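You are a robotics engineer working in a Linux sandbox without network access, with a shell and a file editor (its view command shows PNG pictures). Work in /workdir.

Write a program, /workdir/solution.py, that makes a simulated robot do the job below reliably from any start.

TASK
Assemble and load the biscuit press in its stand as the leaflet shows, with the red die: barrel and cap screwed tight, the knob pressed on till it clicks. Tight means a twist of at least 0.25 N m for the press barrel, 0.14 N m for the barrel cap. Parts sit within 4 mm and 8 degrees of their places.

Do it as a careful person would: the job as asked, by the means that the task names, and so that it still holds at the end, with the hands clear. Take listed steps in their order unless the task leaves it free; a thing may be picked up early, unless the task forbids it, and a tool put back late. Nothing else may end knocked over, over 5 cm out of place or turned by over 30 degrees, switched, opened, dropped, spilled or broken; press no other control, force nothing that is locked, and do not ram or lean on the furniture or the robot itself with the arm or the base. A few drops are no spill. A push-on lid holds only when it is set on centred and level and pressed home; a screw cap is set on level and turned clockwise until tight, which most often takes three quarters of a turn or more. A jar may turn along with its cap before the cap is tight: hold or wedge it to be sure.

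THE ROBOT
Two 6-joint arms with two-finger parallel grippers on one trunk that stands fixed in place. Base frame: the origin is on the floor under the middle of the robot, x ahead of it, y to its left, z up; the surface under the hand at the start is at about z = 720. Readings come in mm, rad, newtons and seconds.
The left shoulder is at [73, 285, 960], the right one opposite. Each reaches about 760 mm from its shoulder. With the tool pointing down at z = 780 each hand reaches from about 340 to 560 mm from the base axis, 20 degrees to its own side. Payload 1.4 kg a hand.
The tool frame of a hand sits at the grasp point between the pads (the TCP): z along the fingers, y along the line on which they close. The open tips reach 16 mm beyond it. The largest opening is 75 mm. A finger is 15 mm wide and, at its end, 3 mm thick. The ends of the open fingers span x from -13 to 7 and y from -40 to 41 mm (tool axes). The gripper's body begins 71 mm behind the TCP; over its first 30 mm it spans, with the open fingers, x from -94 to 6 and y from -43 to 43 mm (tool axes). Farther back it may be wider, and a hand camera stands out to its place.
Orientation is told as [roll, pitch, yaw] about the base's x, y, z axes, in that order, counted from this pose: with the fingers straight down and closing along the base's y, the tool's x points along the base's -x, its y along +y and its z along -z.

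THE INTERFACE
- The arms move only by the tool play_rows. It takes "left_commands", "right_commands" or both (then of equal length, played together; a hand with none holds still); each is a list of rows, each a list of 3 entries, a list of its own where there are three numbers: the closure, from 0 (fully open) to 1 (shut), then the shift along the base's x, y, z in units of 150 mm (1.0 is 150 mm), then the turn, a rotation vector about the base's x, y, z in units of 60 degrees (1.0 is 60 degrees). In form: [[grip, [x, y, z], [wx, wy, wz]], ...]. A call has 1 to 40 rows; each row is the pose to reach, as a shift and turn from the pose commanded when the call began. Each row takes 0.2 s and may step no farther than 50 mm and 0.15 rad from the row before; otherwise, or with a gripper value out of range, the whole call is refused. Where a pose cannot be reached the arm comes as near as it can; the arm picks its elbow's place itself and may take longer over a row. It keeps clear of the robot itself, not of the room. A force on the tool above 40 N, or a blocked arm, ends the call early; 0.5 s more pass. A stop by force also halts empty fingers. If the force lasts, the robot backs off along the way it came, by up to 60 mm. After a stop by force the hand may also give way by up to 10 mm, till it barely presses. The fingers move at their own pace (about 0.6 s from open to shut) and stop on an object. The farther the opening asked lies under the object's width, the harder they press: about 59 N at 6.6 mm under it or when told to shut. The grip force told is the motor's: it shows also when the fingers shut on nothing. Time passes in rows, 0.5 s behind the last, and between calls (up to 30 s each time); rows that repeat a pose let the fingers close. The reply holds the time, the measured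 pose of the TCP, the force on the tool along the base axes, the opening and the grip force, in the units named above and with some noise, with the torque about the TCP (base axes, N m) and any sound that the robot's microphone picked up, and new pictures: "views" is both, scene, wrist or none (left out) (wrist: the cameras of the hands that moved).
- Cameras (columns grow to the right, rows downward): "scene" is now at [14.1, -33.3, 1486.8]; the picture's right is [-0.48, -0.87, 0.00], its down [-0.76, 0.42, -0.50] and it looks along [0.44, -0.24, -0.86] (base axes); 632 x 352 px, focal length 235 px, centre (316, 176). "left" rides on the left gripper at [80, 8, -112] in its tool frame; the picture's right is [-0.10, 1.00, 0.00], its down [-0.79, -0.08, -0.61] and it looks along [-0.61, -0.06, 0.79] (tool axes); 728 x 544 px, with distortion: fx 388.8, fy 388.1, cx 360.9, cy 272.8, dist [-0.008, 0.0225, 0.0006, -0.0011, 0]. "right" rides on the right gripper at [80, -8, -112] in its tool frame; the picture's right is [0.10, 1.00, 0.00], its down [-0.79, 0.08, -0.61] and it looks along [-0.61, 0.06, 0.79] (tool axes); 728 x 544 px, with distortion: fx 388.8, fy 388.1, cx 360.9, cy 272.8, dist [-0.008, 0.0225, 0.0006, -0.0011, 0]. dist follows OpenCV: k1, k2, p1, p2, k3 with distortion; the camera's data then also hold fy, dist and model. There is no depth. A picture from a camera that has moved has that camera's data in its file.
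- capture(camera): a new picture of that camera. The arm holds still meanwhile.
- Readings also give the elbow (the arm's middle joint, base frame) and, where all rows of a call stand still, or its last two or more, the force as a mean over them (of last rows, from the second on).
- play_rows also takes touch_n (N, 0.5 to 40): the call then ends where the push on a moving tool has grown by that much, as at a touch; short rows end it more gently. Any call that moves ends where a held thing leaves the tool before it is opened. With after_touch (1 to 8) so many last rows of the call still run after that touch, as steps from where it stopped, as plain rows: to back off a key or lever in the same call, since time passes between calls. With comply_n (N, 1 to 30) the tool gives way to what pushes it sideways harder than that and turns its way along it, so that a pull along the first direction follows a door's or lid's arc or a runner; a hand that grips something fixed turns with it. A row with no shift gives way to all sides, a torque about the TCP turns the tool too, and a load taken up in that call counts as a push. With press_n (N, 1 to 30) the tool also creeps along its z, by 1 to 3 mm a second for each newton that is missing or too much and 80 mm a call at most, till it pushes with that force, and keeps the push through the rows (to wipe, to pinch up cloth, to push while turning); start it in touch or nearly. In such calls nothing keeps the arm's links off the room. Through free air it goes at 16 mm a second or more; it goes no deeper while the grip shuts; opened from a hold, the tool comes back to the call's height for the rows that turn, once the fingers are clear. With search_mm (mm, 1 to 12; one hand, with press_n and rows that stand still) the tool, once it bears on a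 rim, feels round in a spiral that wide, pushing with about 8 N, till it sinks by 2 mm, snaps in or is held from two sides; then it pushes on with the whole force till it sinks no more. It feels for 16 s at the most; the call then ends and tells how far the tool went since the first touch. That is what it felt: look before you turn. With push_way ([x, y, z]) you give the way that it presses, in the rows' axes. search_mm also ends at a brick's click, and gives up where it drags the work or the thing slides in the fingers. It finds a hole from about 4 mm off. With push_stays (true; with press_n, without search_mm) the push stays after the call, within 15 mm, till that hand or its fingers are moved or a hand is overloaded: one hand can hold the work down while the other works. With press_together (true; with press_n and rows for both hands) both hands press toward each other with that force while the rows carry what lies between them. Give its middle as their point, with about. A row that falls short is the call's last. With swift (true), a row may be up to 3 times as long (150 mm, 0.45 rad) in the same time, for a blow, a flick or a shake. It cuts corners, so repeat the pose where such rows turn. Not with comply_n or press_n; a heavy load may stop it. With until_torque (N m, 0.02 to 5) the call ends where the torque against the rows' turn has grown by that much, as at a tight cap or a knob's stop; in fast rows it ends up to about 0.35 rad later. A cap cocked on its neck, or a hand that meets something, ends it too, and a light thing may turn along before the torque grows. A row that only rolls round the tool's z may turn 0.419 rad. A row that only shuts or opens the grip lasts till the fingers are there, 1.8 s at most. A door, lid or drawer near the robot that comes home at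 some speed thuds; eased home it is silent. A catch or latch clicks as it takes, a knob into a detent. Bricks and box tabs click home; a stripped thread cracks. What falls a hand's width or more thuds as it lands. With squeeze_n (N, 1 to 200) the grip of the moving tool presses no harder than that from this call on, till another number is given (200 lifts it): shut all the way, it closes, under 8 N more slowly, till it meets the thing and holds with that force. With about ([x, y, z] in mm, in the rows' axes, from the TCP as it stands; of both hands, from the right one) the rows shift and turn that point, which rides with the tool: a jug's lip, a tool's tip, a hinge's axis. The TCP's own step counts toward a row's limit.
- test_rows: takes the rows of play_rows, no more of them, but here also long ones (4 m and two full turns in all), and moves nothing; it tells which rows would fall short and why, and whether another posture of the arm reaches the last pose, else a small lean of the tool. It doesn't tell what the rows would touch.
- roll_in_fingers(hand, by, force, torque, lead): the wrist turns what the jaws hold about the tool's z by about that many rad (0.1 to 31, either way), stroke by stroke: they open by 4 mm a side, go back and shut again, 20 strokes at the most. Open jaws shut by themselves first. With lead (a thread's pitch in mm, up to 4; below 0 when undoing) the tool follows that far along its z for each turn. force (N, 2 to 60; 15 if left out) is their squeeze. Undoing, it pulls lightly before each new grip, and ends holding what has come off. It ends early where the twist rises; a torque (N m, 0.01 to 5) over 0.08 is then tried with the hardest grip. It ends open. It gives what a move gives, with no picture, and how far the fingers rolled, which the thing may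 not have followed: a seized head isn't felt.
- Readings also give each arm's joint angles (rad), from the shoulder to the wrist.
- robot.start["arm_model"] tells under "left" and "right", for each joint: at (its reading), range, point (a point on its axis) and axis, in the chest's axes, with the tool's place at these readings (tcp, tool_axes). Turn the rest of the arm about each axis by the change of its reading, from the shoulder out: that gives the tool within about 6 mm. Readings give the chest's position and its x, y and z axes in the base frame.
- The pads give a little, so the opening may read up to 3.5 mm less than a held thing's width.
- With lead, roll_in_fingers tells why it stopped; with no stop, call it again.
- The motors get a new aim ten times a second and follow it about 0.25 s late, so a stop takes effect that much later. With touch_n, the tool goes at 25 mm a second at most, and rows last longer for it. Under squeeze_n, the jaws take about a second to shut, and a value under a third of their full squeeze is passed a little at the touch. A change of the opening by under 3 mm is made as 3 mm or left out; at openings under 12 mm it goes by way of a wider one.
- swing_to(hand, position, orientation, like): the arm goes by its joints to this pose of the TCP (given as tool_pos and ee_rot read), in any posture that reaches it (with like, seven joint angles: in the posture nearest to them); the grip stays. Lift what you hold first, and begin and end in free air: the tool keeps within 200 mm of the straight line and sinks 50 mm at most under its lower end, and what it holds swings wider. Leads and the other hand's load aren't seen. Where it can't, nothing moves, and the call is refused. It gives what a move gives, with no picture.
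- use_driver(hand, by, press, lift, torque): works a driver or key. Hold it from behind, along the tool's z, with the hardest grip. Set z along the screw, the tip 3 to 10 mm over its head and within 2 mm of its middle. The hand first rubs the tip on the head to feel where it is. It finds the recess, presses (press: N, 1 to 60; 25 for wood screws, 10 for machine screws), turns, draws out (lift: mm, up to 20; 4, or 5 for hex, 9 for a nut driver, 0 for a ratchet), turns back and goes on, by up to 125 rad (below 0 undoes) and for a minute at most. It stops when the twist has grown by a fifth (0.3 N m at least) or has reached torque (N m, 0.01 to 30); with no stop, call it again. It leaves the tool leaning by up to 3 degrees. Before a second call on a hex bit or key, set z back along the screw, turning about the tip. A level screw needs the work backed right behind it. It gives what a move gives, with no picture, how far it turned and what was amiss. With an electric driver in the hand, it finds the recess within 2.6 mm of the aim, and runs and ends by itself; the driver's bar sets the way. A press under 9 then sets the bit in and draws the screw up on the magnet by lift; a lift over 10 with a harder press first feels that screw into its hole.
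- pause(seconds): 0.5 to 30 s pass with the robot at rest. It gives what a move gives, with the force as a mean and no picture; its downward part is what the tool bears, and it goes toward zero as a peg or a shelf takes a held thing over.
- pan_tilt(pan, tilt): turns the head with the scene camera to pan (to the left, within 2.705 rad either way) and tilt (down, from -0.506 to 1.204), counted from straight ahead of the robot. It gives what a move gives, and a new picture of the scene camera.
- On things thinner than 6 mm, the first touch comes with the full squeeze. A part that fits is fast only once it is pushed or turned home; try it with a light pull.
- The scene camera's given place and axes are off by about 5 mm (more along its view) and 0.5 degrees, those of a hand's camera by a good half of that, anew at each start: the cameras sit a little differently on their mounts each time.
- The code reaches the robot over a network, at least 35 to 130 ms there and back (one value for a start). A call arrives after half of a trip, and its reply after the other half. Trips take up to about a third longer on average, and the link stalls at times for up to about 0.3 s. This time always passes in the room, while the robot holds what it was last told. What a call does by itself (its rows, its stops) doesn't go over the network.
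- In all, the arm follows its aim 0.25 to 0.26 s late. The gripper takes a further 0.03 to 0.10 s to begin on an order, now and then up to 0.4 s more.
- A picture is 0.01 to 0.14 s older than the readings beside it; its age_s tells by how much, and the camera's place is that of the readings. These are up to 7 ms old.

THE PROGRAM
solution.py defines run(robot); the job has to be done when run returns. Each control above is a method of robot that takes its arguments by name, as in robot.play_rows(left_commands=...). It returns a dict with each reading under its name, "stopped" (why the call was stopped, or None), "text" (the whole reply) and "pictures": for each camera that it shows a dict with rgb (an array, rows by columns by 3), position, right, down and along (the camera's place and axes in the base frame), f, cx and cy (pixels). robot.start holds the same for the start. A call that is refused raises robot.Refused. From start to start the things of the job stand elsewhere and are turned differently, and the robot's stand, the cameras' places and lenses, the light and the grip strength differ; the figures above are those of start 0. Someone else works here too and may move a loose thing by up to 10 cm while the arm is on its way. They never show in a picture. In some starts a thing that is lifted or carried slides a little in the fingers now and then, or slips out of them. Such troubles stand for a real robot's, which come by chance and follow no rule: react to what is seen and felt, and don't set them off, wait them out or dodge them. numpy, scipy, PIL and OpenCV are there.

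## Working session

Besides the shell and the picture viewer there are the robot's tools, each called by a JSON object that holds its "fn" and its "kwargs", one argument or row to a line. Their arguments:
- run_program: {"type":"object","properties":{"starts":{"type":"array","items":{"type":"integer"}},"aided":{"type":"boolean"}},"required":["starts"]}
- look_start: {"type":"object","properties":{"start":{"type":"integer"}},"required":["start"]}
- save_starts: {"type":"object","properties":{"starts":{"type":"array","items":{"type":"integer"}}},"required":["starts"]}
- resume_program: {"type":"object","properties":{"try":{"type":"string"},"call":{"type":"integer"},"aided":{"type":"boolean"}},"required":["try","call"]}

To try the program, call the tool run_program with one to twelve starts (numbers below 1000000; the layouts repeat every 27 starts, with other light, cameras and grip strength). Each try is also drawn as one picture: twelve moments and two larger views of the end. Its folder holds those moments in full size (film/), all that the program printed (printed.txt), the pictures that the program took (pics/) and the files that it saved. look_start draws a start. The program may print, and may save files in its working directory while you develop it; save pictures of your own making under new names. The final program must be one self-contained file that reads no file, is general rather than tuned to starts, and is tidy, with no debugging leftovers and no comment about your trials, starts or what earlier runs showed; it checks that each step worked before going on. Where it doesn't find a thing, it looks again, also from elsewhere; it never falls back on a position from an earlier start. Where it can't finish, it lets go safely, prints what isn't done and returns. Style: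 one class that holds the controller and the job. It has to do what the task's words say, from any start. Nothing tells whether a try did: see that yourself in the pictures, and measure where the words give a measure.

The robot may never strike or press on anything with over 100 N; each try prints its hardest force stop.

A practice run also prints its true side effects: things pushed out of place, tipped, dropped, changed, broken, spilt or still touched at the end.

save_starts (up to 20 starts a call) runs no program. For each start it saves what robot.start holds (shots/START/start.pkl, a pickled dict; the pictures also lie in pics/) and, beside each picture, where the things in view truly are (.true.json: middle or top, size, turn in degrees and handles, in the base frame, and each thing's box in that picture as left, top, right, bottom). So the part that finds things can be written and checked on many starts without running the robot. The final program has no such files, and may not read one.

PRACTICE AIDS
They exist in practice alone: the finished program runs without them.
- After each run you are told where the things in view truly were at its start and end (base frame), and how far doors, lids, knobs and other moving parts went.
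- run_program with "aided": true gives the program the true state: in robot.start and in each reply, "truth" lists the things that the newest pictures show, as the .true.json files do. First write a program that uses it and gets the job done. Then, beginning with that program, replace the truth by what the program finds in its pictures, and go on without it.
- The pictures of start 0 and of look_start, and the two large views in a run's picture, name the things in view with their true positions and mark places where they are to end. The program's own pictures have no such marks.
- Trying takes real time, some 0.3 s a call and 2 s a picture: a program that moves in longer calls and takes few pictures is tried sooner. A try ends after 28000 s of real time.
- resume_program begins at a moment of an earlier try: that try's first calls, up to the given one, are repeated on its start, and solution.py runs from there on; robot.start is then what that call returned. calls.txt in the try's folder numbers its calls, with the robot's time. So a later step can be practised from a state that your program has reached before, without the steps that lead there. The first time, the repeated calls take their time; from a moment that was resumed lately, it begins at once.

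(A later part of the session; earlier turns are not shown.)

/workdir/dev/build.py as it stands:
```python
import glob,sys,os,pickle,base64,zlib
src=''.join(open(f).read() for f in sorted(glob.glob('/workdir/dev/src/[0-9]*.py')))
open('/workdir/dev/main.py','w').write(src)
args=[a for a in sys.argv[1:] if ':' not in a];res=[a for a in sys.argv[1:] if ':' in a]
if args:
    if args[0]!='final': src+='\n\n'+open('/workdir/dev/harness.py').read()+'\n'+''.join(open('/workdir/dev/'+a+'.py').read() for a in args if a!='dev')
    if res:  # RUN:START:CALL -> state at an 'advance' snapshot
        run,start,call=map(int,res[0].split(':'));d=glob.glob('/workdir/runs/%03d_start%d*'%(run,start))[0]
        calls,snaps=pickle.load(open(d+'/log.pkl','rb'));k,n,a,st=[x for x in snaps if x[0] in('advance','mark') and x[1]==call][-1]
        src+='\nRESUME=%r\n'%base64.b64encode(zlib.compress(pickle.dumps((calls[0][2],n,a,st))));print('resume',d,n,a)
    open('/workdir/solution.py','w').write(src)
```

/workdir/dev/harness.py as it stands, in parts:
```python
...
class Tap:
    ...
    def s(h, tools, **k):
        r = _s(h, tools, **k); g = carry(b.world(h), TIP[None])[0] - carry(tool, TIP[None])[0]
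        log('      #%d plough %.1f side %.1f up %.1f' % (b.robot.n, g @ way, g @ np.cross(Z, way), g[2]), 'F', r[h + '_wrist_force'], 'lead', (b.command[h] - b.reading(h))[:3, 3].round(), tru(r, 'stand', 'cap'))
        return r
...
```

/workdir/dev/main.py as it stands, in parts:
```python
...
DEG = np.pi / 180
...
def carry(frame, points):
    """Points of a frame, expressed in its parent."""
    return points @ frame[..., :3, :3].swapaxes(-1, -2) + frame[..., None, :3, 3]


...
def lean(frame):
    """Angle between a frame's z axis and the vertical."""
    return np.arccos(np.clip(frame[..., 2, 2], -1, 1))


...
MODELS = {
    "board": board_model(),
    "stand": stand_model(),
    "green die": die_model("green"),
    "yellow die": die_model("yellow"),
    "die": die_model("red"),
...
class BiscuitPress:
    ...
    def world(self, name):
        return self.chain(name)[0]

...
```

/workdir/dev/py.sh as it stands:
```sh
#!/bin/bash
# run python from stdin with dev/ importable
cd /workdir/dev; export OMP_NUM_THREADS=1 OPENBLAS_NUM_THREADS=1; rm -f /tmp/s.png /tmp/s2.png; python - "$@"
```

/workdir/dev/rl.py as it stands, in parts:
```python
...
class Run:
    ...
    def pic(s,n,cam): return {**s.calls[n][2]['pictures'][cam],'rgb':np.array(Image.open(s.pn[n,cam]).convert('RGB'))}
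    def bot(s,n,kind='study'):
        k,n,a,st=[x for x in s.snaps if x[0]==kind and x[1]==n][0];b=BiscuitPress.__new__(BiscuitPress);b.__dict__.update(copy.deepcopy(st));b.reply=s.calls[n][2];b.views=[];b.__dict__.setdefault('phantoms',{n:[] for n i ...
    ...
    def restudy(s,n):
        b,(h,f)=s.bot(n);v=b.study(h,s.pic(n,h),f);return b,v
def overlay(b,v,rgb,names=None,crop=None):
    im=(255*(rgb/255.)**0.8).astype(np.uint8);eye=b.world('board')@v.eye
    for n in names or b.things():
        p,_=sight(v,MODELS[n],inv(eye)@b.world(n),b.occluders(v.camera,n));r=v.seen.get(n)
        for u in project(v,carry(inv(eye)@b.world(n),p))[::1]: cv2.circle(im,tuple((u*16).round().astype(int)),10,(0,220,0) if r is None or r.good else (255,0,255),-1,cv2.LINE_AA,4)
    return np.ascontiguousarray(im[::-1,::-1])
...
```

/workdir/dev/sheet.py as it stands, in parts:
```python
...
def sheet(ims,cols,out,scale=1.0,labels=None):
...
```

```bash
cd /workdir; awk '/advance cap/{f=1} f&&/screw cap/{exit} f' runs/053_start124/out.txt | cut -c1-190 | head -70
```

```text
#392 t907 advance cap
#392 t907 plan cap -> R{hand=right cost=10.50 spots=([ 373.1 -111.   758.7]<90)} 5.9s
#392 t907 pick cap R{hand=right cost=10.50 spots=([ 373.1 -111.   758.7]<90)}
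   #394 look right board:1.00/15 knob:0.76/1 cap:0.72/10
#395 t919 advance cap
#395 t919 plan cap -> R{hand=right cost=10.63 spots=([ 373.1 -110.7  758.7]<90)} 5.5s
#395 t919 pick cap R{hand=right cost=10.63 spots=([ 373.1 -110.7  758.7]<90)}
   #397 look right stand:0.80/3 board:1.00/8 knob:0.80/1 cap:0.71/0
   #399 look right stand:0.54/1 board:0.83/1 cap:0.36/4
   #401 look right board:0.93/1 !cap:0.31/2
   #403 right 1 {'squeeze_n': 40} F [-1.3, 0.6, 0.3] M [0.03, -0.04, 0.01] w 0.0 5.5 | 
#407 t942 advance cap
#407 t942 plan cap -> R{hand=right cost=12.15 spots=([ 373.1 -110.6  758.7]<90)} 4.9s
#407 t942 pick cap R{hand=right cost=12.15 spots=([ 373.1 -110.6  758.7]<90)}
   #409 look right stand:0.70/1 board:1.00/3 knob:0.72/1 cap:0.69/1
   #411 look right stand:0.46/1 board:0.98/1 cap:0.37/1
   #413 look right board:0.79/0 !cap:0.27/3
   #415 right 1 {'squeeze_n': 40} F [0.3, -0.8, 1.2] M [0.01, 0.04, 0.02] w 0.0 44.1 | 
#419 t965 advance cap
#419 t965 plan cap -> R{hand=right cost=13.66 spots=([ 373.1 -110.6  758.7]<90)} 5.0s
#419 t965 pick cap R{hand=right cost=13.66 spots=([ 373.1 -110.6  758.7]<90)}
   #421 look right stand:0.71/1 board:1.00/1 knob:0.72/0 cap:0.72/0
   #423 look right stand:0.46/1 board:0.98/1 !cap:0.35/1
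#423 t975 advance cap
#423 t975 locate cap
   #426 look right stand:0.67/1 board:0.98/2 knob:0.94/0
   #428 look right stand:0.62/5 board:1.00/7 knob:0.89/0 barrel:0.69/1 ring:0.48/0
#428 t985 find cap 2 views 0.55 -> False 3.3s
   #431 look left stand:0.66/3 board:0.93/1 green:0.82/1 yellow:0.99/2 knob:1.00/0 barrel:0.65/1 ring:0.57/1
   #433 look left stand:0.60/0 board:0.95/5 green:0.91/1 yellow:0.98/0 knob:0.83/0 barrel:0.84/0 ring:0.60/1
   #435 look left stand:0.71/1 board:0.91/1 green:0.91/1 yellow:0.99/1 barrel:0.73/0 ring:0.66/1 plunger:0.61/0
   #438 look right stand:0.68/4 board:0.93/2 green:0.96/0 barrel:0.68/2 ring:0.70/0 plunger:0.62/0
   #440 look right stand:0.55/1 board:0.93/2 green:0.90/0 yellow:0.95/0 knob:0.78/0 barrel:0.61/1 ring:0.47/0
   #442 look right stand:0.64/1 board:0.99/1 knob:0.83/0 barrel:0.67/1 ring:0.59/1 plunger:0.65/0
#442 t1011 find cap 8 views 0.45 -> True 10.1s
#442 t1011 plan cap -> R{hand=left cost=8.00 spots=()} 2.5s
#442 t1011 pick cap R{hand=left cost=8.00 spots=()}
   #445 look left board:0.94/3 yellow:0.99/5 cap:0.75/0
   #447 look left board:0.93/1 yellow:0.98/2 !cap:0.34/11
#447 t1033 advance cap
#447 t1033 locate cap
   #450 look left board:0.97/6 yellow:0.90/0
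   #452 look left stand:0.86/3 board:0.94/2 green:0.92/3 yellow:0.93/2 ring:0.56/0
#452 t1043 find cap 2 views 0.55 -> False 2.3s
   #454 look left stand:0.68/1 board:0.93/1 green:0.93/0 yellow:0.99/1 barrel:0.63/0 ring:0.65/1
   #456 look left stand:0.62/0 board:0.92/2 green:0.90/1 yellow:1.00/0 knob:0.81/0 barrel:0.93/0 ring:0.52/2
   #458 look left stand:0.69/1 board:0.91/0 green:0.91/0 yellow:0.99/1 barrel:0.73/0 ring:0.68/1 plunger:0.70/0
   #461 look right stand:0.70/1 board:0.92/1 green:0.95/0 barrel:0.63/1 ring:0.61/0 plunger:0.65/0
   #463 look right stand:0.58/0 board:0.93/1 green:0.92/0 yellow:0.95/0 knob:0.80/0 barrel:0.66/1 ring:0.43/0
   #465 look right stand:0.65/1 board:0.98/2 knob:0.82/0 barrel:0.69/2 ring:0.62/1 plunger:0.67/0
#465 t1065 find cap 8 views 0.45 -> True 8.1s
#465 t1065 plan cap -> R{hand=right cost=3.51 spots=()} 0.2s
#465 t1065 pick cap R{hand=right cost=3.51 spots=()}
   #467 look right stand:0.52/0 board:1.00/0 cap:0.69/0 barrel:0.82/11 ring:0.48/0
   #469 look right stand:0.57/1 board:0.96/1 cap:0.65/1 ring:0.80/0
   #471 look right stand:0.76/4 board:0.91/0 cap:0.70/3 ring:0.59/0
   #473 right 1 {'squeeze_n': 40} F [0.4, 0.4, -0.5] M [-0.01, 0.01, 0.01] w 56.8 39.5 | 
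   #476 look right stand:0.56/1 board:1.00/0 cap:0.86/0 ring:0.40/0
#476 t1090 advance cap
#476 t1090 insert right cap
   #478 look right stand:0.53/0 board:0.99/2 cap:0.72/0 barrel:0.64/3 plunger:0.73/1
   #481 look right stand:0.67/0 board:0.99/0 cap:0.59/0 barrel:0.65/2 ring:0.59/0 plunger:0.76/0
   #486 look right stand:0.70/1 board:0.99/0 cap:0.64/0 barrel:0.68/1 ring:0.52/0 plunger:0.77/0
#491 t1121 enter right cap 4.19 120 -> True 24.7s
#493 t1125 enter right cap 4.19 100 -> True 7.3s
#497 t1130 check_seat right cap 95.50 4.19
   #498 look right board:0.96/3 cap:0.52/0 barrel:0.61/11 plunger:0.38/3
#498 t1130 advance cap
   in_place cap True xy [-1.1  0. ] h 94.7 lean 0.3 st[564 -151 744 y136 t0] ca[564 -151 864 y-24 t0]
```

```bash
cd /workdir; sed -n '79,125p' runs/053_start70/out.txt | cut -c1-210; sed -n '220,262p' runs/053_start70/out.txt | cut -c1-210; cd dev; python build.py >/dev/null; ./py.sh <<'E'
from rl import *
ims=[];labs=[]
for st,ns in((124,(394,399,445)),(70,(131,134,139))):
    r=Run(53,st)
    for n in ns:
        b,(h,eye)=r.bot(n,'studied');b0,v=r.restudy(n);v.eye=eye;rgb=r.pic(n,h)['rgb']
        ims.append(overlay(b,v,rgb,['cap' if st==124 else 'barrel']));labs.append(n)
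        nm='cap' if st==124 else 'barrel';f=inv(b.world('board'))@b.world(nm);print(n,carry(f,MODELS[nm].centre[None]),lean(f)/DEG)
sheet(ims,3,'/tmp/s.png',0.75,labs)
E
```

```text
#126 t276 insert right barrel
   #127 right 27 {} F [0.4, 0.2, 1.4] M [-0.02, 0.0, 0.0] w 0.0 44.3 | stopped in row 25 (right hand): the held thing left the tool; the commanded pose is now the measured one
   #127 STOP stopped in row 25 (right hand): the held thing left the tool; the commanded pose is now the measured one | follow < travel < insert < advance < advance < persist < run < body < run < _run_code < _r
#127 t283 recover stopped in row 25 (right hand): the held thing left the tool; the commanded pose is now the measured one
#130 t288 advance barrel
#130 t288 locate barrel
#130 t288 check_seat right barrel 20.50
   #131 look right stand:0.83/2 board:0.93/0 yellow:0.97/0 !barrel:0.08/9 ring:0.67/1
   in_place barrel False xy [-15.4 -11.9] h 9.7 lean 22.8 st[564 -151 744 y136 t0] ba[395 -144 757 y45 t90]
#131 t288 plan barrel -> R{hand=right cost=3.00 spots=()} 0.4s
#131 t288 pick barrel R{hand=right cost=3.00 spots=()}
   #134 look right stand:0.81/4 board:0.71/3 green:0.89/0 yellow:0.92/0 !barrel:0.07/18 ring:0.72/1
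#134 t295 advance barrel
#134 t295 locate barrel
#134 t295 check_seat right barrel 12.50
   #135 look right stand:0.82/1 board:0.73/0 green:0.87/0 yellow:0.90/0 !barrel:0.16/37 ring:0.75/1
   #137 look right stand:0.66/5 board:0.95/2 green:0.89/3 !barrel:0.08/2 ring:0.73/0 !plunger:0.21/2
   #139 look right stand:0.66/5 board:1.00/1 !cap:0.35/2 !barrel:0.22/15 ring:0.71/2
   in_place barrel False xy [ 3.9 -1.1] h 32.0 lean 3.9 st[564 -151 744 y136 t0] ba[395 -144 757 y45 t90]
#139 t303 plan barrel -> R{hand=right cost=2.45 spots=()} 0.3s
#139 t303 pick barrel R{hand=right cost=2.45 spots=()}
   #141 look right stand:0.51/3 board:1.00/1 cap:0.43/1 !barrel:0.14/0 ring:0.85/3
#141 t307 advance barrel
#141 t307 locate barrel
#141 t307 check_seat right barrel 20.50
   #142 look right stand:0.55/3 board:1.00/0 cap:0.40/0 !barrel:0.10/4 ring:0.78/6
   in_place barrel False xy [-21.    3.1] h 7.5 lean 28.0 st[564 -151 744 y136 t0] ba[395 -144 757 y45 t90]
#142 t308 plan barrel -> R{hand=right cost=3.15 spots=()} 0.4s
#142 t308 pick barrel R{hand=right cost=3.15 spots=()}
   #144 look right stand:0.48/11 board:1.00/4 cap:0.41/0 !barrel:0.10/0 ring:0.46/8
#144 t314 advance barrel
#144 t314 locate barrel
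#145 t315 check_seat right barrel 12.50
   #146 look right stand:0.52/4 board:1.00/0 cap:0.39/1 !barrel:0.31/5 ring:0.57/9
   #148 look right stand:0.67/11 board:0.96/1 green:0.91/5 !barrel:0.10/2 ring:0.72/0 !plunger:0.08/0
   #150 look right stand:0.57/6 board:0.98/0 !cap:0.27/0 !barrel:0.25/23 ring:0.66/2
   in_place barrel False xy [ 5.2 -1.9] h 31.0 lean 6.4 st[564 -151 744 y136 t0] ba[395 -144 757 y45 t90]
#150 t325 plan barrel -> R{hand=right cost=3.04 spots=()} 0.3s
#150 t325 pick barrel R{hand=right cost=3.04 spots=()}
   #152 look right stand:0.79/1 board:0.95/1 green:0.92/0 yellow:0.95/0 !barrel:0.16/1 ring:0.69/3
#152 t330 advance barrel
#152 t330 locate barrel
#152 t330 check_seat right barrel 20.50
   #153 look right stand:0.79/0 board:0.95/0 green:0.92/0 yellow:0.93/0 !barrel:0.16/2 ring:0.67/2
   #155 look right stand:0.63/1 board:0.98/2 green:0.92/5 yellow:0.91/0 !barrel:0.08/6 ring:0.73/1 !plunger:0.13/0
   #157 look right stand:0.67/4 board:1.00/2 cap:0.38/0 !barrel:0.17/11 ring:0.74/2
#157 t339 locate plunger
#219 t514 locate barrel
#219 t514 check_seat right barrel 20.50
   #220 look right stand:0.54/1 board:0.90/2 !barrel:0.03/1 ring:0.88/1 plunger:0.68/0
   #222 look right stand:0.63/2 board:0.99/1 green:0.91/1 yellow:0.89/0 !barrel:0.09/4 ring:0.73/0
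   #224 look right stand:0.67/2 board:1.00/1 !cap:0.35/0 !barrel:0.21/10 ring:0.74/0
   in_place barrel False xy [3.9 0.1] h 35.5 lean 5.3 st[564 -151 744 y136 t0] ba[395 -144 757 y45 t90]
#224 t530 plan barrel -> R{hand=right cost=8.01 spots=()} 0.3s
#224 t530 pick barrel R{hand=right cost=8.01 spots=()}
   #226 look right stand:0.65/2 board:1.00/1 cap:0.47/0 !barrel:0.15/11 ring:0.83/1
#226 t533 advance barrel
#226 t533 locate barrel
#226 t533 check_seat right barrel 20.50
   #227 look right stand:0.66/1 board:1.00/0 cap:0.42/0 !barrel:0.08/4 ring:0.81/1
   #229 look right stand:0.64/1 board:0.99/1 green:0.94/0 yellow:0.88/0 !barrel:0.07/5 ring:0.75/1
   #231 look right stand:0.69/3 board:1.00/1 cap:0.39/0 !barrel:0.22/12 ring:0.75/1
   in_place barrel False xy [ 5.3 -1.6] h 35.4 lean 5.4 st[564 -151 744 y136 t0] ba[395 -144 757 y45 t90]
#231 t543 plan barrel -> R{hand=left cost=8.23 spots=()} 0.4s
#231 t543 pick barrel R{hand=left cost=8.23 spots=()}
   #234 look left stand:0.73/6 board:0.77/2 die:0.58/6 knob:0.55/1 dough:0.77/1 cap:0.45/0 !barrel:0.06/0 ring:0.43/1
#234 t554 advance barrel
#234 t554 locate barrel
#234 t554 check_seat left barrel 20.50
   #235 look left stand:0.72/2 board:0.92/2 knob:0.60/0 dough:0.74/2 cap:0.47/0 !barrel:0.15/10 ring:0.67/0
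   #237 look left stand:0.44/8 board:1.00/2 dough:0.76/1 !cap:0.33/0 !barrel:0.12/16 ring:0.69/1
   #239 look left stand:0.54/7 board:0.80/1 knob:0.74/2 dough:0.89/2 cap:0.40/1 !barrel:0.09/9 ring:0.61/1 !plunger:0.25/14
   #241 look left stand:0.44/8 board:1.00/2 die:0.62/0 dough:0.88/9 cap:0.38/0 ring:0.46/2
   #243 look left stand:0.58/3 board:0.79/3 die:0.56/0 dough:0.86/1 cap:0.42/1 ring:0.48/1 !plunger:0.22/3
#243 t573 find barrel 2 views 0.55 -> False 4.4s
   #245 look left stand:0.36/2 board:0.97/4 green:0.88/7 yellow:0.94/8 die:0.66/0 cap:0.36/1 ring:0.44/0 !plunger:0.28/1
   #247 look left stand:0.39/0 board:0.91/2 green:0.84/0 yellow:0.98/0 die:0.88/0 knob:0.81/1 ring:0.48/1 plunger:0.52/0
   #249 look left stand:0.76/1 board:0.93/1 green:0.85/0 yellow:0.98/1 die:0.78/0 !cap:0.31/1 ring:0.40/0
   #252 look right stand:0.68/2 board:0.97/1 green:0.93/0 die:0.92/0 cap:0.45/0 ring:0.57/0 plunger:0.67/2
   #254 look right stand:0.71/1 board:0.98/2 green:0.92/1 yellow:0.94/0 die:0.85/0 knob:0.79/0 dough:0.96/0 cap:0.49/0 ring:0.60/0 plunger:0.74/1
   #256 look right stand:0.64/1 board:1.00/0 die:0.93/0 knob:0.82/0 dough:0.92/0 ring:0.57/0 plunger:0.73/3
#256 t597 find barrel 8 views 0.45 -> True 11.8s
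#256 t597 plan barrel -> R{hand=right cost=10.72 spots=([ 409.6 -100.1  756.8]<90)} 9.2s
#256 t597 pick barrel R{hand=right cost=10.72 spots=([ 409.6 -100.1  756.8]<90)}
   #258 look right board:0.95/5 green:0.85/0 barrel:0.70/4 plunger:0.70/3
   #260 look right board:1.00/3 barrel:0.70/3 plunger:0.77/1
   #262 look right board:0.93/3 barrel:0.71/1 plunger:0.81/1
   #264 right 1 {'squeeze_n': 60} F [0.3, -0.7, 0.5] M [0.04, 0.02, -0.01] w 48.2 58.0 | 
   #267 look right board:1.00/0 barrel:0.78/2 plunger:0.67/1
#267 t640 set_down right barrel ([ 409.6 -100.1  756.8]<90)
394 [[ 249.1 -171.4   23. ]] 101.84504152274953
399 [[ 249.1 -171.    21.2]] 101.63480141601461
445 [[-277.   150.9    1.4]] 41.126327611767536
131 [[ 50.6 111.9  85.9]] 0.2941265784884908
134 [[63.2 96.3 71.2]] 22.78606565995676
139 [[ 50.2 112.1  78. ]] 0.2827866514091515
```

View /tmp/s.png

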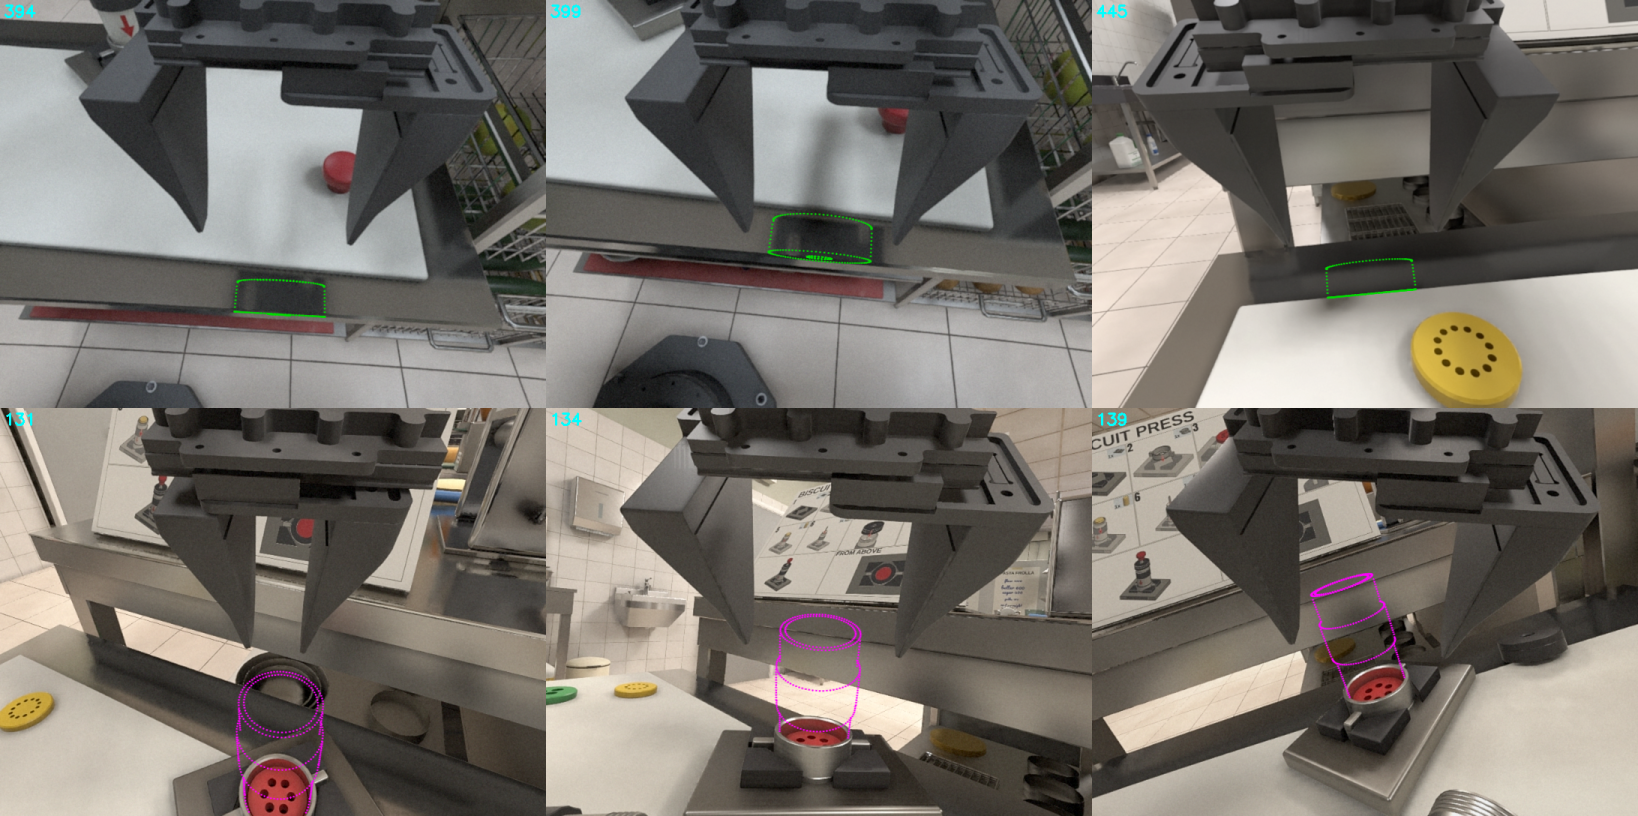

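```bash
cd /workdir; python dev/build.py final; awk 'length>120' solution.py | wc -l; wc -l solution.py; diff solution.py dev/final_052.py && echo same; ls dev/src
```

```text
0
2107 solution.py
same
1_geometry.py
2_models.py
3_vision.py
4_filter.py
5_finding.py
6_motion.py
7_planning.py
8_job.py
9_run.py
```

```bash
cd /workdir; sed -n 1,520p solution.py
```

```text
"""Assemble and load the biscuit press: ring, red die, barrel, dough, plunger, cap, knob.

Every picture is matched against edge models of the parts. One Kalman filter holds the poses
of the parts together with the errors of both arms and of the cameras, so the robot calibrates
itself while it works. Grasps and paths are planned against the filter's world. Lengths are in
mm, angles in rad; a pose is a 4 x 4 matrix, and most helpers also take stacks of poses.
"""
from contextlib import suppress
from functools import cache
from itertools import product
from types import SimpleNamespace as Record

import cv2
import numpy as np
from numpy.linalg import inv, norm, solve
from scipy.spatial import ConvexHull
from scipy.spatial.transform import Rotation

cv2.setNumThreads(1)

DEG = np.pi / 180
X, Y, Z = np.eye(3)
CHANCE = np.random.default_rng(0)


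# ---------------------------------------------------------------- poses

def pose(shift=(0, 0, 0), turn=(0, 0, 0)):
    """The pose with this shift and rotation vector."""
    shift, turn = np.broadcast_arrays(np.asarray(shift, float), np.asarray(turn, float))
    out = np.zeros(shift.shape[:-1] + (4, 4))
    matrices = Rotation.from_rotvec(turn.reshape(-1, 3).copy()).as_matrix()
    out[..., :3, :3] = matrices.reshape(shift.shape + (3,))
    out[..., :3, 3] = shift
    out[..., 3, 3] = 1
    return out


def spin(axis, angle):
    return pose(turn=np.multiply.outer(angle, axis))


def slide(axis, length):
    return pose(np.multiply.outer(length, axis))


def nudge(step):
    """The pose of a six-vector: shift, then rotation vector."""
    return pose(step[..., :3], step[..., 3:])


def twist(frame):
    """The six-vector of a pose; undoes nudge."""
    return np.concatenate([frame[..., :3, 3], Rotation.from_matrix(frame[..., :3, :3]).as_rotvec()], -1)


def carry(frame, points):
    """Points of a frame, expressed in its parent."""
    return points @ frame[..., :3, :3].swapaxes(-1, -2) + frame[..., None, :3, 3]


def adjoint(frame):
    """Matrix that expresses a small motion of a frame in its parent's coordinates."""
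    out = np.zeros((6, 6))
    out[:3, :3] = out[3:, 3:] = frame[:3, :3]
    out[:3, 3:] = np.cross(frame[:3, 3], frame[:3, :3].T).T
    return out


def spread(shift, turn):
    """Covariance of a pose from standard deviations in mm and degrees."""
    return np.diag(np.r_[np.ones(3) * shift, np.ones(3) * turn * DEG] ** 2)


def lean(frame):
    """Angle between a frame's z axis and the vertical."""
    return np.arccos(np.clip(frame[..., 2, 2], -1, 1))


def upset(frame):
    """0 for a pose that is about upright, 1 on its side and 2 upside down."""
    return int(frame[2, 2] < 0.5) + int(frame[2, 2] < -0.5)


def level(frame, height):
    """The upright pose at this height that is nearest to a pose."""
    return pose((*frame[:2, 3], height), Z * np.arctan2(frame[1, 0], frame[0, 0]))


def pose_gap(first, second):
    """How far poses differ in mm, with a degree counting for about as much as a mm."""
    return norm((first - second)[..., :3, :] * (42, 42, 42, 1), axis=(-2, -1))


def bearing(frame):
    """How far a frame is turned clockwise about the z axis, from -1 rad on."""
    return (np.arctan2(frame[0, 1], frame[0, 0]) + 1) % (2 * np.pi) - 1


def in_steps(start, tools):
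    """The poses of a path, with more put in wherever a step would be too long for one row."""
    path = [start]
    for tool in tools:
        move = twist(inv(path[-1]) @ tool)
        count = int(max(norm(move[:3]) / 46, norm(move[3:]) / 0.145)) + 1
        path.extend(path[-1] @ nudge(np.outer(np.arange(1, count + 1) / count, move)))
    return np.array(path[1:])


# ---------------------------------------------------------------- arms

SIDE = {"left": 1, "right": -1}
FINGERS_DOWN = spin(Y, np.pi)
JOINT_OFFSETS = [(0, 0, 0), (20, 0, 0), (0, 0, 264), (245, 0, 60), (0, 0, -74), (0, 0, 0)]
JOINT_AXES = np.array([Z, Y, Y, Y, X, Z])
JOINT_ZEROS = np.array([0, 0, -np.pi / 2, -np.pi / 2, 0, 0])
JOINT_MIN = np.array([-2.0, -1.535, 0.35, -1.535, -1.535, -2.059])
JOINT_MAX = np.array([2.0, 2.059, 3.054, 1.535, 1.535, 2.059])
JOINT_FLEX = np.array([0, 0.04, 0.02, 0.45, 1.0, 0]) * DEG     # per N m of load
JOINT_GIVE = 1 / np.array([80, 80, 80, 10, 10, 10])             # of the motors, per N m
JOINT_FRICTION = np.array([0.17, 0.42, 0.28, 0.33, 0.22, 0.19]) * DEG     # how far a joint trails its aim
SHOULDER_PLAY = 0.12 * DEG
TOOL = pose((-44, 0, -166.3)) @ FINGERS_DOWN
LINK_MASSES = [(1, (0, 0, 132), 1.5), (2, (122, 0, 30), 1.0), (3, (0, 0, -37), 0.8),
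               (5, (0, 0, -41), 0.7), (5, (-124, 0, -55), 0.1)]    # joint, centre, kg


def shoulder(hand):
    return np.array([60, 300.0 * SIDE[hand], 960])


def joint_frames(hand, joints, errors=None):
    """Poses of the six joints after their turns; errors are extra poses ahead of each joint."""
    frame, frames = pose(shoulder(hand)), []
    for j in range(6):
        frame = frame @ pose(JOINT_OFFSETS[j])
        if errors is not None:
            frame = frame @ errors[j]
        frame = frame @ spin(JOINT_AXES[j], joints[..., j] + JOINT_ZEROS[j])
        frames.append(frame)
    return frames


def forward(hand, joints):
    """Tool pose of the ideal arm, as the robot reads and is commanded."""
    return joint_frames(hand, joints)[-1] @ TOOL


def backward(hand, tool):
    """Joint angles of the ideal arm for a tool pose; out of reach, the elbow leaves its range."""
    flange = tool @ inv(TOOL)
    wrist = flange[..., :3, 3] - shoulder(hand)
    swing = np.arctan2(wrist[..., 1], wrist[..., 0])
    rest = spin(Z, -swing) @ flange
    pitch = np.arctan2(rest[..., 0, 2], rest[..., 2, 2])
    out = np.hypot(wrist[..., 0], wrist[..., 1]) - 20 + 74 * np.sin(pitch)
    up = wrist[..., 2] + 74 * np.cos(pitch)
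    upper, fore = 264, np.hypot(245, 60)
    bend = np.arccos(np.clip((out**2 + up**2 - upper**2 - fore**2) / (2 * upper * fore), -1, 1))
    lift = np.arctan2(out, up) - np.arctan2(fore * np.sin(bend), upper + fore * np.cos(bend))
    elbow = bend + np.arctan2(60, 245)
    return np.stack([swing, lift, elbow, pitch + np.pi - lift - elbow,
                     np.arcsin(np.clip(-rest[..., 1, 2], -1, 1)),
                     np.arctan2(rest[..., 1, 0], rest[..., 1, 1])], -1)


def joint_room(joints):
    """Angle left to the nearest joint limit."""
    return np.minimum(joints - JOINT_MIN, JOINT_MAX - joints).min(-1)


def stretch(joints):
    """From 0 to 1 as the elbow straightens; near full reach the readings are far less true."""
    return np.clip((0.95 - joints[..., 2]) / 0.6, 0, 1)


def jacobian(hand, joints, point):
    """Per joint: how its turn moves a point of the tool (m) and turns the tool."""
    frames = np.array(joint_frames(hand, joints))
    axes = (frames[:, :3, :3] @ JOINT_AXES[:, :, None])[:, :, 0]
    return np.c_[np.cross(axes, point - frames[:, :3, 3]) / 1000, axes]


def sag(hand, joints):
    """How far the arm's own weight bends each joint beyond its reading."""
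    frames, torque = joint_frames(hand, joints), np.zeros(np.shape(joints))
    for link, centre, mass in LINK_MASSES:
        centre = frames[link][..., :3, :] @ (*centre, 1)
        for j in range(1, link + 1):
            arm, axis = centre - frames[j][..., :3, 3], frames[j][..., :3, :3] @ JOINT_AXES[j]
            torque[..., j] += 9.81e-3 * mass * (arm[..., 0] * axis[..., 1] - arm[..., 1] * axis[..., 0])
    return torque * JOINT_FLEX


def finger_hulls(width):
    """Corner points of the convex pieces of the gripper, in the tool frame."""
    tip = [(5.5, 0, 16), (5.9, 2.6, 16.3), (-8.2, 0, 15), (-8.2, 2.6, 15)]
    middle = [(6, 0, -11.5), (6.1, 7.4, -11.5), (-31, 0, -11.5), (-31, 4, -11.5)]
    root = [(6.4, 0, -50), (6.4, 23.2, -50), (-64, 0, -50), (-64, 20, -50)]
    plate = list(product((-94, 9), (-3, 25), (-72, -60)))
    pieces = [(np.array(piece, float) + (0, width / 2, 0)) * (1, side, 1)
              for piece in (tip + middle, middle + root, root + plate) for side in (1, -1)]
    return pieces + [np.array(list(product((-94, 9), (-44, 44), (-101, -60))), float)]


def hand_balls(width):
    """Balls (x, y, z, radius) that fill the gripper, its camera and the wrist."""
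    finger = [(3.7, 1.5, 14.5, 1.7), (-1.5, 1.5, 14.2, 1.7), (-6.6, 1.5, 13.5, 1.7)]
    for z, thick, back in ((8, 4, -14), (0, 5.4, -21), (-11, 7.4, -31), (-23, 12, -41),
                           (-36, 17, -52), (-52, 23, -68)):
        finger += [(x, thick / 2, z, thick / 2) for x in np.linspace(6 - thick / 2, back + thick / 2, 4)]
    finger += [(x, y, -68, 7) for x in np.linspace(-88, 3, 6) for y in (2, 18)]
    finger = np.array(finger) + (0, width / 2, 0, 0)
    body = [(x, y, -80, 16) for x in np.linspace(-80, -8, 4) for y in (-29, 0, 29)]
    body += [(-44, 0, -120, 42), (-44, 0, -166, 42), (20, 0, -119, 15), (50, 0, -119, 15)]
    body += [(85, y, -118.5, 17) for y in (-8, 8)]
    return np.vstack([finger, finger * (1, -1, 1, 1), body])


def upper_arm(frames):
    """Centres of balls along the upper arm."""
    root, elbow = frames[1][..., None, :3, 3], frames[2][..., None, :3, 3]
    return root + np.linspace(0, 1, 8)[:, None] * (elbow - root)


def forearm(frames):
    """Centres of balls along the forearm, and in the motor that stands out from the wrist."""
    elbow, wrist = frames[2][..., None, :3, 3], frames[3][..., None, :3, 3]
    motor = carry(frames[3], np.array([[68.0, 0, -74]]))
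    return np.concatenate([wrist + np.linspace(0, 1, 5)[:, None] * (elbow - wrist), motor], -2)


def other_hand(hand):
    return "left" if hand == "right" else "right"


def between(route, *counts):
    """Postures along the legs of a route, so many on each leg."""
    counts = np.broadcast_to(counts, len(route) - 1)
    return np.vstack([np.linspace(a, b, n, endpoint=False) for a, b, n in zip(route, route[1:], counts)] + [route[-1]])


# ---------------------------------------------------------------- models

BOARD_TOP, TABLE_TOP = 730.0, 720.0
BOARD_HALF, STAND_HALF = np.array([(360.0, 140.0), (75.0, 55.0)])


def outline(corners, z):
    """The sides of a level polygon as line segments."""
    return [((*a, z), (*b, z)) for a, b in zip(corners, np.roll(corners, -1, 0))]


def rectangle(x0, x1, y0, y1):
    return [(x0, y0), (x1, y0), (x1, y1), (x0, y1)]


def prism(corners, z0, z1):
    return [(*corner, z) for corner in corners for z in (z0, z1)]


def rings(*circles, count=8):
    """Points on level circles (radius, z) round the z axis."""
    angles = np.arange(count) * 2 * np.pi / count
    return np.vstack([np.c_[r * np.cos(angles), r * np.sin(angles), np.full(count, z)] for r, z in circles])


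def along(lines, step):
    """Points and tangents spaced along line segments."""
    points, tangents = [np.zeros((0, 3))], [np.zeros((0, 3))]
    for a, b in np.array(lines, float):
        count = max(1, int(norm(b - a) / step))
        points.append(a + np.outer((np.arange(count) + 0.5) / count, b - a))
        tangents.append(np.tile((b - a) / norm(b - a), (count, 1)))
    return np.vstack(points), np.vstack(tangents)


def model(circles=(), lines=(), walls=(), tubes=(), hulls=(), tints=(), step=2.0, rests=(0,), side=90, lookalikes=()):
    """A thing in its own frame (z up from its foot).

    circles (r, z), lines (a, b) and the sides of walls (r, z0, z1) show as edges in a picture;
    tubes (inner r, outer r, z0, z1) and convex hulls are its solid; tints pair a colour with
    points that show it. Its axis may lean by any of its rests (degrees, the usual one first), and
    is laid down leaning by side. Moved by one of its lookalikes, it shows nearly the same edges.
    """
    points, tangents = along(lines, step)
    for r, z in circles:
        circle = rings((r, z), count=int(2 * np.pi * r / step))
        points, tangents = np.vstack([points, circle]), np.vstack([tangents, np.cross(Z, circle) / r])
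    skin = [rings((r, z0), (r, (z0 + z1) / 2), (r, z1), count=12) for _, r, z0, z1 in tubes]
    skin = np.vstack(skin + [np.array(hull, float) for hull in hulls] or [points])
    planes = [np.unique(ConvexHull(hull).equations.round(5), axis=0) for hull in hulls]
    centre = (skin.min(0) + skin.max(0)) / 2
    return Record(points=points, tangents=tangents, walls=walls, tubes=tubes, planes=planes, tints=tints,
                  skin=skin, centre=centre, size=norm(skin - centre, axis=1).max(), rests=rests, side=side,
                  lookalikes=np.reshape(lookalikes, (-1, 4, 4)))


def board_model():
    top = rectangle(-359.6, 359.6, -139.6, 139.6)
    inner, outer = (along(outline(rectangle(-360 - d, 360 + d, -140 - d, 140 + d), 0), 50)[0] for d in (-14, 12))
    return model(lines=outline(top, -0.9), hulls=[prism(top, -10, -0.9)], step=6,
                 tints=[("pale", inner), ("dim", outer)])


def stand_model():
    base = rectangle(-74.15, 74.15, -54.4, 54.4)
    block = np.array([(47.8, 4.9), (47.8, 33.7), (10, 33.7), (34.6, 4.9)])
    blocks = [block * signs for signs in product((1, -1), repeat=2)]
    lines = outline(base, 0.5) + outline(base, 15.5)
    lines += [side for corners in blocks for z in (16.55, 28) for side in outline(corners, z)]
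    return model(lines=lines, hulls=[prism(base, 0, 15.5)] + [prism(b, 16.55, 28) for b in blocks], step=3,
                 tints=[("dim", np.array(list(product((-65, -30, 30, 65), (-45, -18, 18, 45), (15,)))))])


def ring_model():
    wings = [rectangle(side * 28.5, side * 43.6, -3.7, 3.7) for side in (1, -1)]
    lines = [side for wing in wings for z in (0.3, 15.8) for side in outline(wing, z)[:3]]
    lines += [((*corner, 0.3), (*corner, 15.8)) for wing in wings for corner in wing[1:3]]
    return model(circles=[(28.62, 24.3), (26.33, 24.3), (28.7, 0.3), (18, 5), (25.4, 5)], lines=2 * lines,
                 walls=[(29, 1, 23)], tubes=[(26.3, 28.6, 0.3, 24.3), (18, 28, 0.3, 5)],
                 hulls=[prism(wing, 0.3, 15.8) for wing in wings],
                 tints=[("steel", rings((27, 12), (20, 3)))], rests=(0, 90, 180),
                 lookalikes=spin(Z, np.arange(15, 180, 15) * DEG))


def die_model(colour):
    return model(circles=[(23.93, 7.9), (23.68, 0.75)], walls=[(24, 2, 6)], tubes=[(0, 23.7, 0, 7.9)],
                 tints=[(colour, rings((20, 6), (4, 8)))])


MODELS = {
    "board": board_model(),
    "stand": stand_model(),
    "green die": die_model("green"),
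    "yellow die": die_model("yellow"),
    "die": die_model("red"),
    "knob": model(circles=[(17.5, 25.8), (17.7, 16.2), (11.7, 12), (11.5, 0.3)], walls=[(17.8, 17, 24), (11.7, 1, 12)],
                  tubes=[(0, 17.5, 16.2, 25.8), (0, 14, 14, 16.2), (0, 11.5, 0, 14), (0, 10, 25.8, 28.5)],
                  tints=[("red", rings((14, 21), (7, 8)))], rests=(0, 70, 90, 180), side=95),
    "dough": model(circles=[(18.6, 69.6), (19.4, 1.2)], walls=[(20, 3, 67)],
                   tubes=[(0, 18.6, 0, 69.6), (0, 19.9, 4, 66)],
                   tints=[("yellow", rings((14, 8), (14, 35), (12, 67), count=6))], rests=(0, 90)),
    "cap": model(circles=[(28.9, 18.7), (28.7, 0.2), (26.5, 0.2)] + 3 * [(6.9, 19), (7, 12)], walls=[(28.9, 2, 17)],
                 tubes=[(26.5, 28.7, 0.2, 18.7), (0, 28.7, 12, 18.7)], tints=[("dark", rings((24, 5), (20, 15)))],
                 rests=(0, 90, 180), lookalikes=pose(18.9 * Z, np.pi * X)),
    "barrel": model(circles=[(24.47, 0), (24.47, 99.7), (21.5, 0), (21.5, 99.7), (26.8, 44.9), (26.8, 74.9)],
                    walls=[(24.6, 3, 43), (24.6, 77, 97), (27, 47, 73)],
                    tubes=[(21.5, 24.47, 0, 99.7), (21.5, 26.8, 44.9, 74.9)],
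                    tints=[("dark", rings((27, 53), (27, 61), (27, 69), count=18)[np.arange(54) % 18 < 2])],
                    rests=(90, 0, 180), lookalikes=pose(np.outer((100, 120), Z), np.pi * X)),
    "ring": ring_model(),
    "plunger": model(circles=[(20.26, 12.1), (20.5, 0.3), (3, 66.3)],
                     walls=[(20.7, 1, 11), (4.9, 14, 62)] + 2 * [(4.6, 63, 63.5), (4.1, 64, 64.5), (3.6, 65, 65.5)],
                     tubes=[(0, 20.26, 0.3, 12.1), (0, 4.9, 12.1, 63), (0, 3, 63, 66.3)],
                     tints=[("steel", rings((16, 8), (1, 45)))], rests=(0, 106), side=106),
}

# The counters behind and to the right of the work table, and what stands on them, in the board's frame.
SURROUNDINGS = model(hulls=[prism(rectangle(-900, 900, 235, 900), -300, 145),
                            prism(rectangle(-900, 900, 285, 900), 0, 420),
                            prism(rectangle(397, 900, -120, 900), 100, 145),
                            prism(rectangle(410, 900, -120, 900), -300, 145),
                            prism(rectangle(460, 900, -120, 900), 0, 220)])

# The robot's own table and, round the z axis, the foot of an arm.
TRUNK = model(hulls=[prism(rectangle(-200, 165, -445, 445), 760, 866)])
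ARM_FOOT = model(tubes=[(0, 62, -100, 52)], circles=[(62, 0)])


def squeezed(shape, axis, width):
    """A soft, round shape that is pressed to this width along an axis of its frame."""
    factor = width / (2 * shape.walls[0][0])
    press = np.eye(3) - (1 - factor) * np.outer(axis, axis)
    return Record(**{**vars(shape), "points": shape.points @ press, "tangents": shape.tangents @ press,
                     "walls": np.array(shape.walls) * (factor, 1, 1),
                     "tubes": np.array(shape.tubes) * (1, factor, 1, 1)})


def finger_model(width):
    """The fingers' edges as their own camera sees them."""
    chains = np.array([[(5.9, 2.6, 16.3), (6.1, 7.4, -11.5), (6.35, 23.2, -50)],
                       [(5, 0, 15.9), (-8.2, 0, 14.8), (-44, 1.6, -28.4)]]) + (0, width / 2, 0)
    return model(lines=[chain[i:i + 2] * (1, side, 1) for chain in chains for i in (0, 1) for side in (1, -1)])


@cache
def hand_model(width):
    """The solid of a gripper with its wrist and its camera, in the tool frame."""
    wrist, camera = product((-86, -2), (-42, 42), (-208, -101)), product((-2, 101), (-22, 22), (-135, -101))
    return model(hulls=finger_hulls(width) + [list(wrist), list(camera)])


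def distance(shape, points):
    """Lower bound of the distance from points (in the shape's frame) to its solid; negative inside."""
    out = np.full(points.shape[:-1], np.inf)
    radius, z = np.hypot(points[..., 0], points[..., 1]), points[..., 2]
    for _, outer, z0, z1 in shape.tubes:
        out = np.minimum(out, np.maximum(radius - outer, np.maximum(z0 - z, z - z1)))
    for planes in shape.planes:
        out = np.minimum(out, (points @ planes[:, :3].T + planes[:, 3]).max(-1))
    return out


def eased(gap, bonus):
    """A gap that counts as wider by up to the bonus, as long as it is a gap."""
    return gap + np.clip(1.5 * gap, 0, bonus)


def hidden(shape, points, eye, skin=0.25):
    """Which of the points the shape hides from the eye; all in the shape's frame."""
    rays, out = eye - points, np.zeros(len(points), bool)
    a = (rays[:, :2] ** 2).sum(1) + 1e-12
    b, c = (points[:, :2] * rays[:, :2]).sum(1), (points[:, :2] ** 2).sum(1)
    with np.errstate(all="ignore"):
        for inner, outer, z0, z1 in shape.tubes:
            ends = (np.array([[z0 + skin], [z1 - skin]]) - points[:, 2]) / rays[:, 2]
            first, last = np.maximum(ends.min(0), 0), np.minimum(ends.max(0), 1)
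            t = np.array([first, last, np.clip(-b / a, first, last)])
            radius = np.sqrt(a * t * t + 2 * b * t + c)
            out |= (first < last) & (radius[2] < outer - skin) & (radius.max(0) > inner + skin * (inner > 0))
        for planes in shape.planes:
            rate = rays @ planes[:, :3].T
            t = -(points @ planes[:, :3].T + planes[:, 3] + skin) / rate
            out |= np.where(rate < 0, t, 0).max(1).clip(0) < np.where(rate >= 0, t, 1).min(1).clip(None, 1)
    return out


# ---------------------------------------------------------------- pictures

def ramp(values, low, high):
    return np.clip((values - low) / (high - low), 0, 1)


def smooth(rgb):
    return cv2.GaussianBlur(np.float32(rgb), (0, 0), 0.7)


def gradients(view):
    image = smooth(view.rgb)
    return cv2.Sobel(image, -1, 1, 0, scale=1 / 8), cv2.Sobel(image, -1, 0, 1, scale=1 / 8)


def make_view(picture):
    """A picture with its lens and its colour classes (0 to 255); free marks the usable pixels."""
    red, green, blue = cv2.split(smooth(picture["rgb"]))
    bright = np.maximum(np.maximum(red, green), blue) + 10
    shade = bright / np.percentile(np.minimum(green, red), 92)
    tints = {"red": ramp((red - np.maximum(green, blue)) / bright, 0.25, 0.4),
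             "green": ramp((green - np.maximum(red, blue)) / bright, 0.04, 0.14)}
    tints["yellow"] = ramp((np.minimum(red, green) - blue) / bright, 0.16, 0.26) * (1 - tints["red"])
    plain = 1 - np.maximum.reduce(list(tints.values()))
    tints.update(dark=ramp(shade, 0.62, 0.45) * plain, dim=ramp(shade, 0.9, 0.7),
                 steel=ramp(shade, 0.08, 0.2) * plain, pale=ramp(shade, 0.6, 0.8))
    return Record(rgb=picture["rgb"], tints={name: np.uint8(255 * tint) for name, tint in tints.items()},
                  focal=np.float32([picture["f"], picture.get("fy", picture["f"])]),
                  centre=np.float32([picture["cx"], picture["cy"]]),
                  lens=np.float32(picture.get("dist", np.zeros(5))),
                  free=np.ones(red.shape, np.uint8), flow=None, ahead=None, seen={})


def camera_pose(picture):
    axes = np.array([picture["right"], picture["down"], picture["along"]], float).T
    return pose(picture["position"], Rotation.from_matrix(axes).as_rotvec())


def project(view, points):
    """Pixels of points in the camera's frame."""
    depth = np.maximum(points[..., 2], 1)
    x, y = points[..., 0] / depth, points[..., 1] / depth
    k1, k2, p1, p2, _ = view.lens
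    r = np.minimum(x * x + y * y, 3)
    gain = 1 + r * (k1 + r * k2) + 2 * (p1 * y + p2 * x).clip(-0.01, 0.01)
    return np.stack([x * gain + p2 * r, y * gain + p1 * r], -1) * view.focal + view.centre


def sample(image, pixels):
    """Image values at an (m, n, 2) array of pixels; zero outside."""
    return cv2.remap(image, np.float32(pixels).clip(-9, 9999), None, cv2.INTER_LINEAR)


def cover(view, free, points):
    """Clear the mask where a convex piece lies, given by its corners in the camera's frame."""
    if points[:, 2].min() > 5:
        corners = cv2.convexHull(project(view, points).round().astype(np.int32))
        cv2.fillConvexPoly(free, corners, 0)
        cv2.polylines(free, [corners], True, 0, 5)


def flow(view, blur):
    """Edge directions as doubled-angle vectors of about unit length, blurred."""
    if view.flow is None:
        dx, dy = gradients(view)
        xx, yy, xy = (cv2.transform(pair, np.full((1, 3), 1 / 3)) for pair in (dx * dx, dy * dy, dx * dy))
        weight = view.free / (xx + yy + 6 + cv2.GaussianBlur(xx + yy, (0, 0), 3))
        view.flow = np.float16(np.dstack([(xx - yy) * weight, 2 * xy * weight]))
    return cv2.GaussianBlur(np.float32(view.flow), (0, 0), blur)


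def edges(shape, eye):
    """Edge points and tangents of a shape that it does not itself hide from the eye."""
    sides = []
    for r, z0, z1 in shape.walls:
        opening = np.arccos(r / max(r, np.hypot(eye[0], eye[1])))
        for angle in np.arctan2(eye[1], eye[0]) + np.array([opening, -opening]):
            sides.append([(r * np.cos(angle), r * np.sin(angle), z) for z in (z0, z1)])
    points, tangents = (np.vstack(pair) for pair in zip((shape.points, shape.tangents), along(sides, 2)))
    shown = ~hidden(shape, points, eye)
    return points[shown], tangents[shown]


def concealed(points, others):
    """Which points of the camera's frame lie behind other things, given as (shape, pose)."""
    out = np.zeros(len(points), bool)
    for shape, frame in others:
        back = inv(frame)
        out |= hidden(shape, carry(back, points), back[:3, 3], -0.3)
    return out
```

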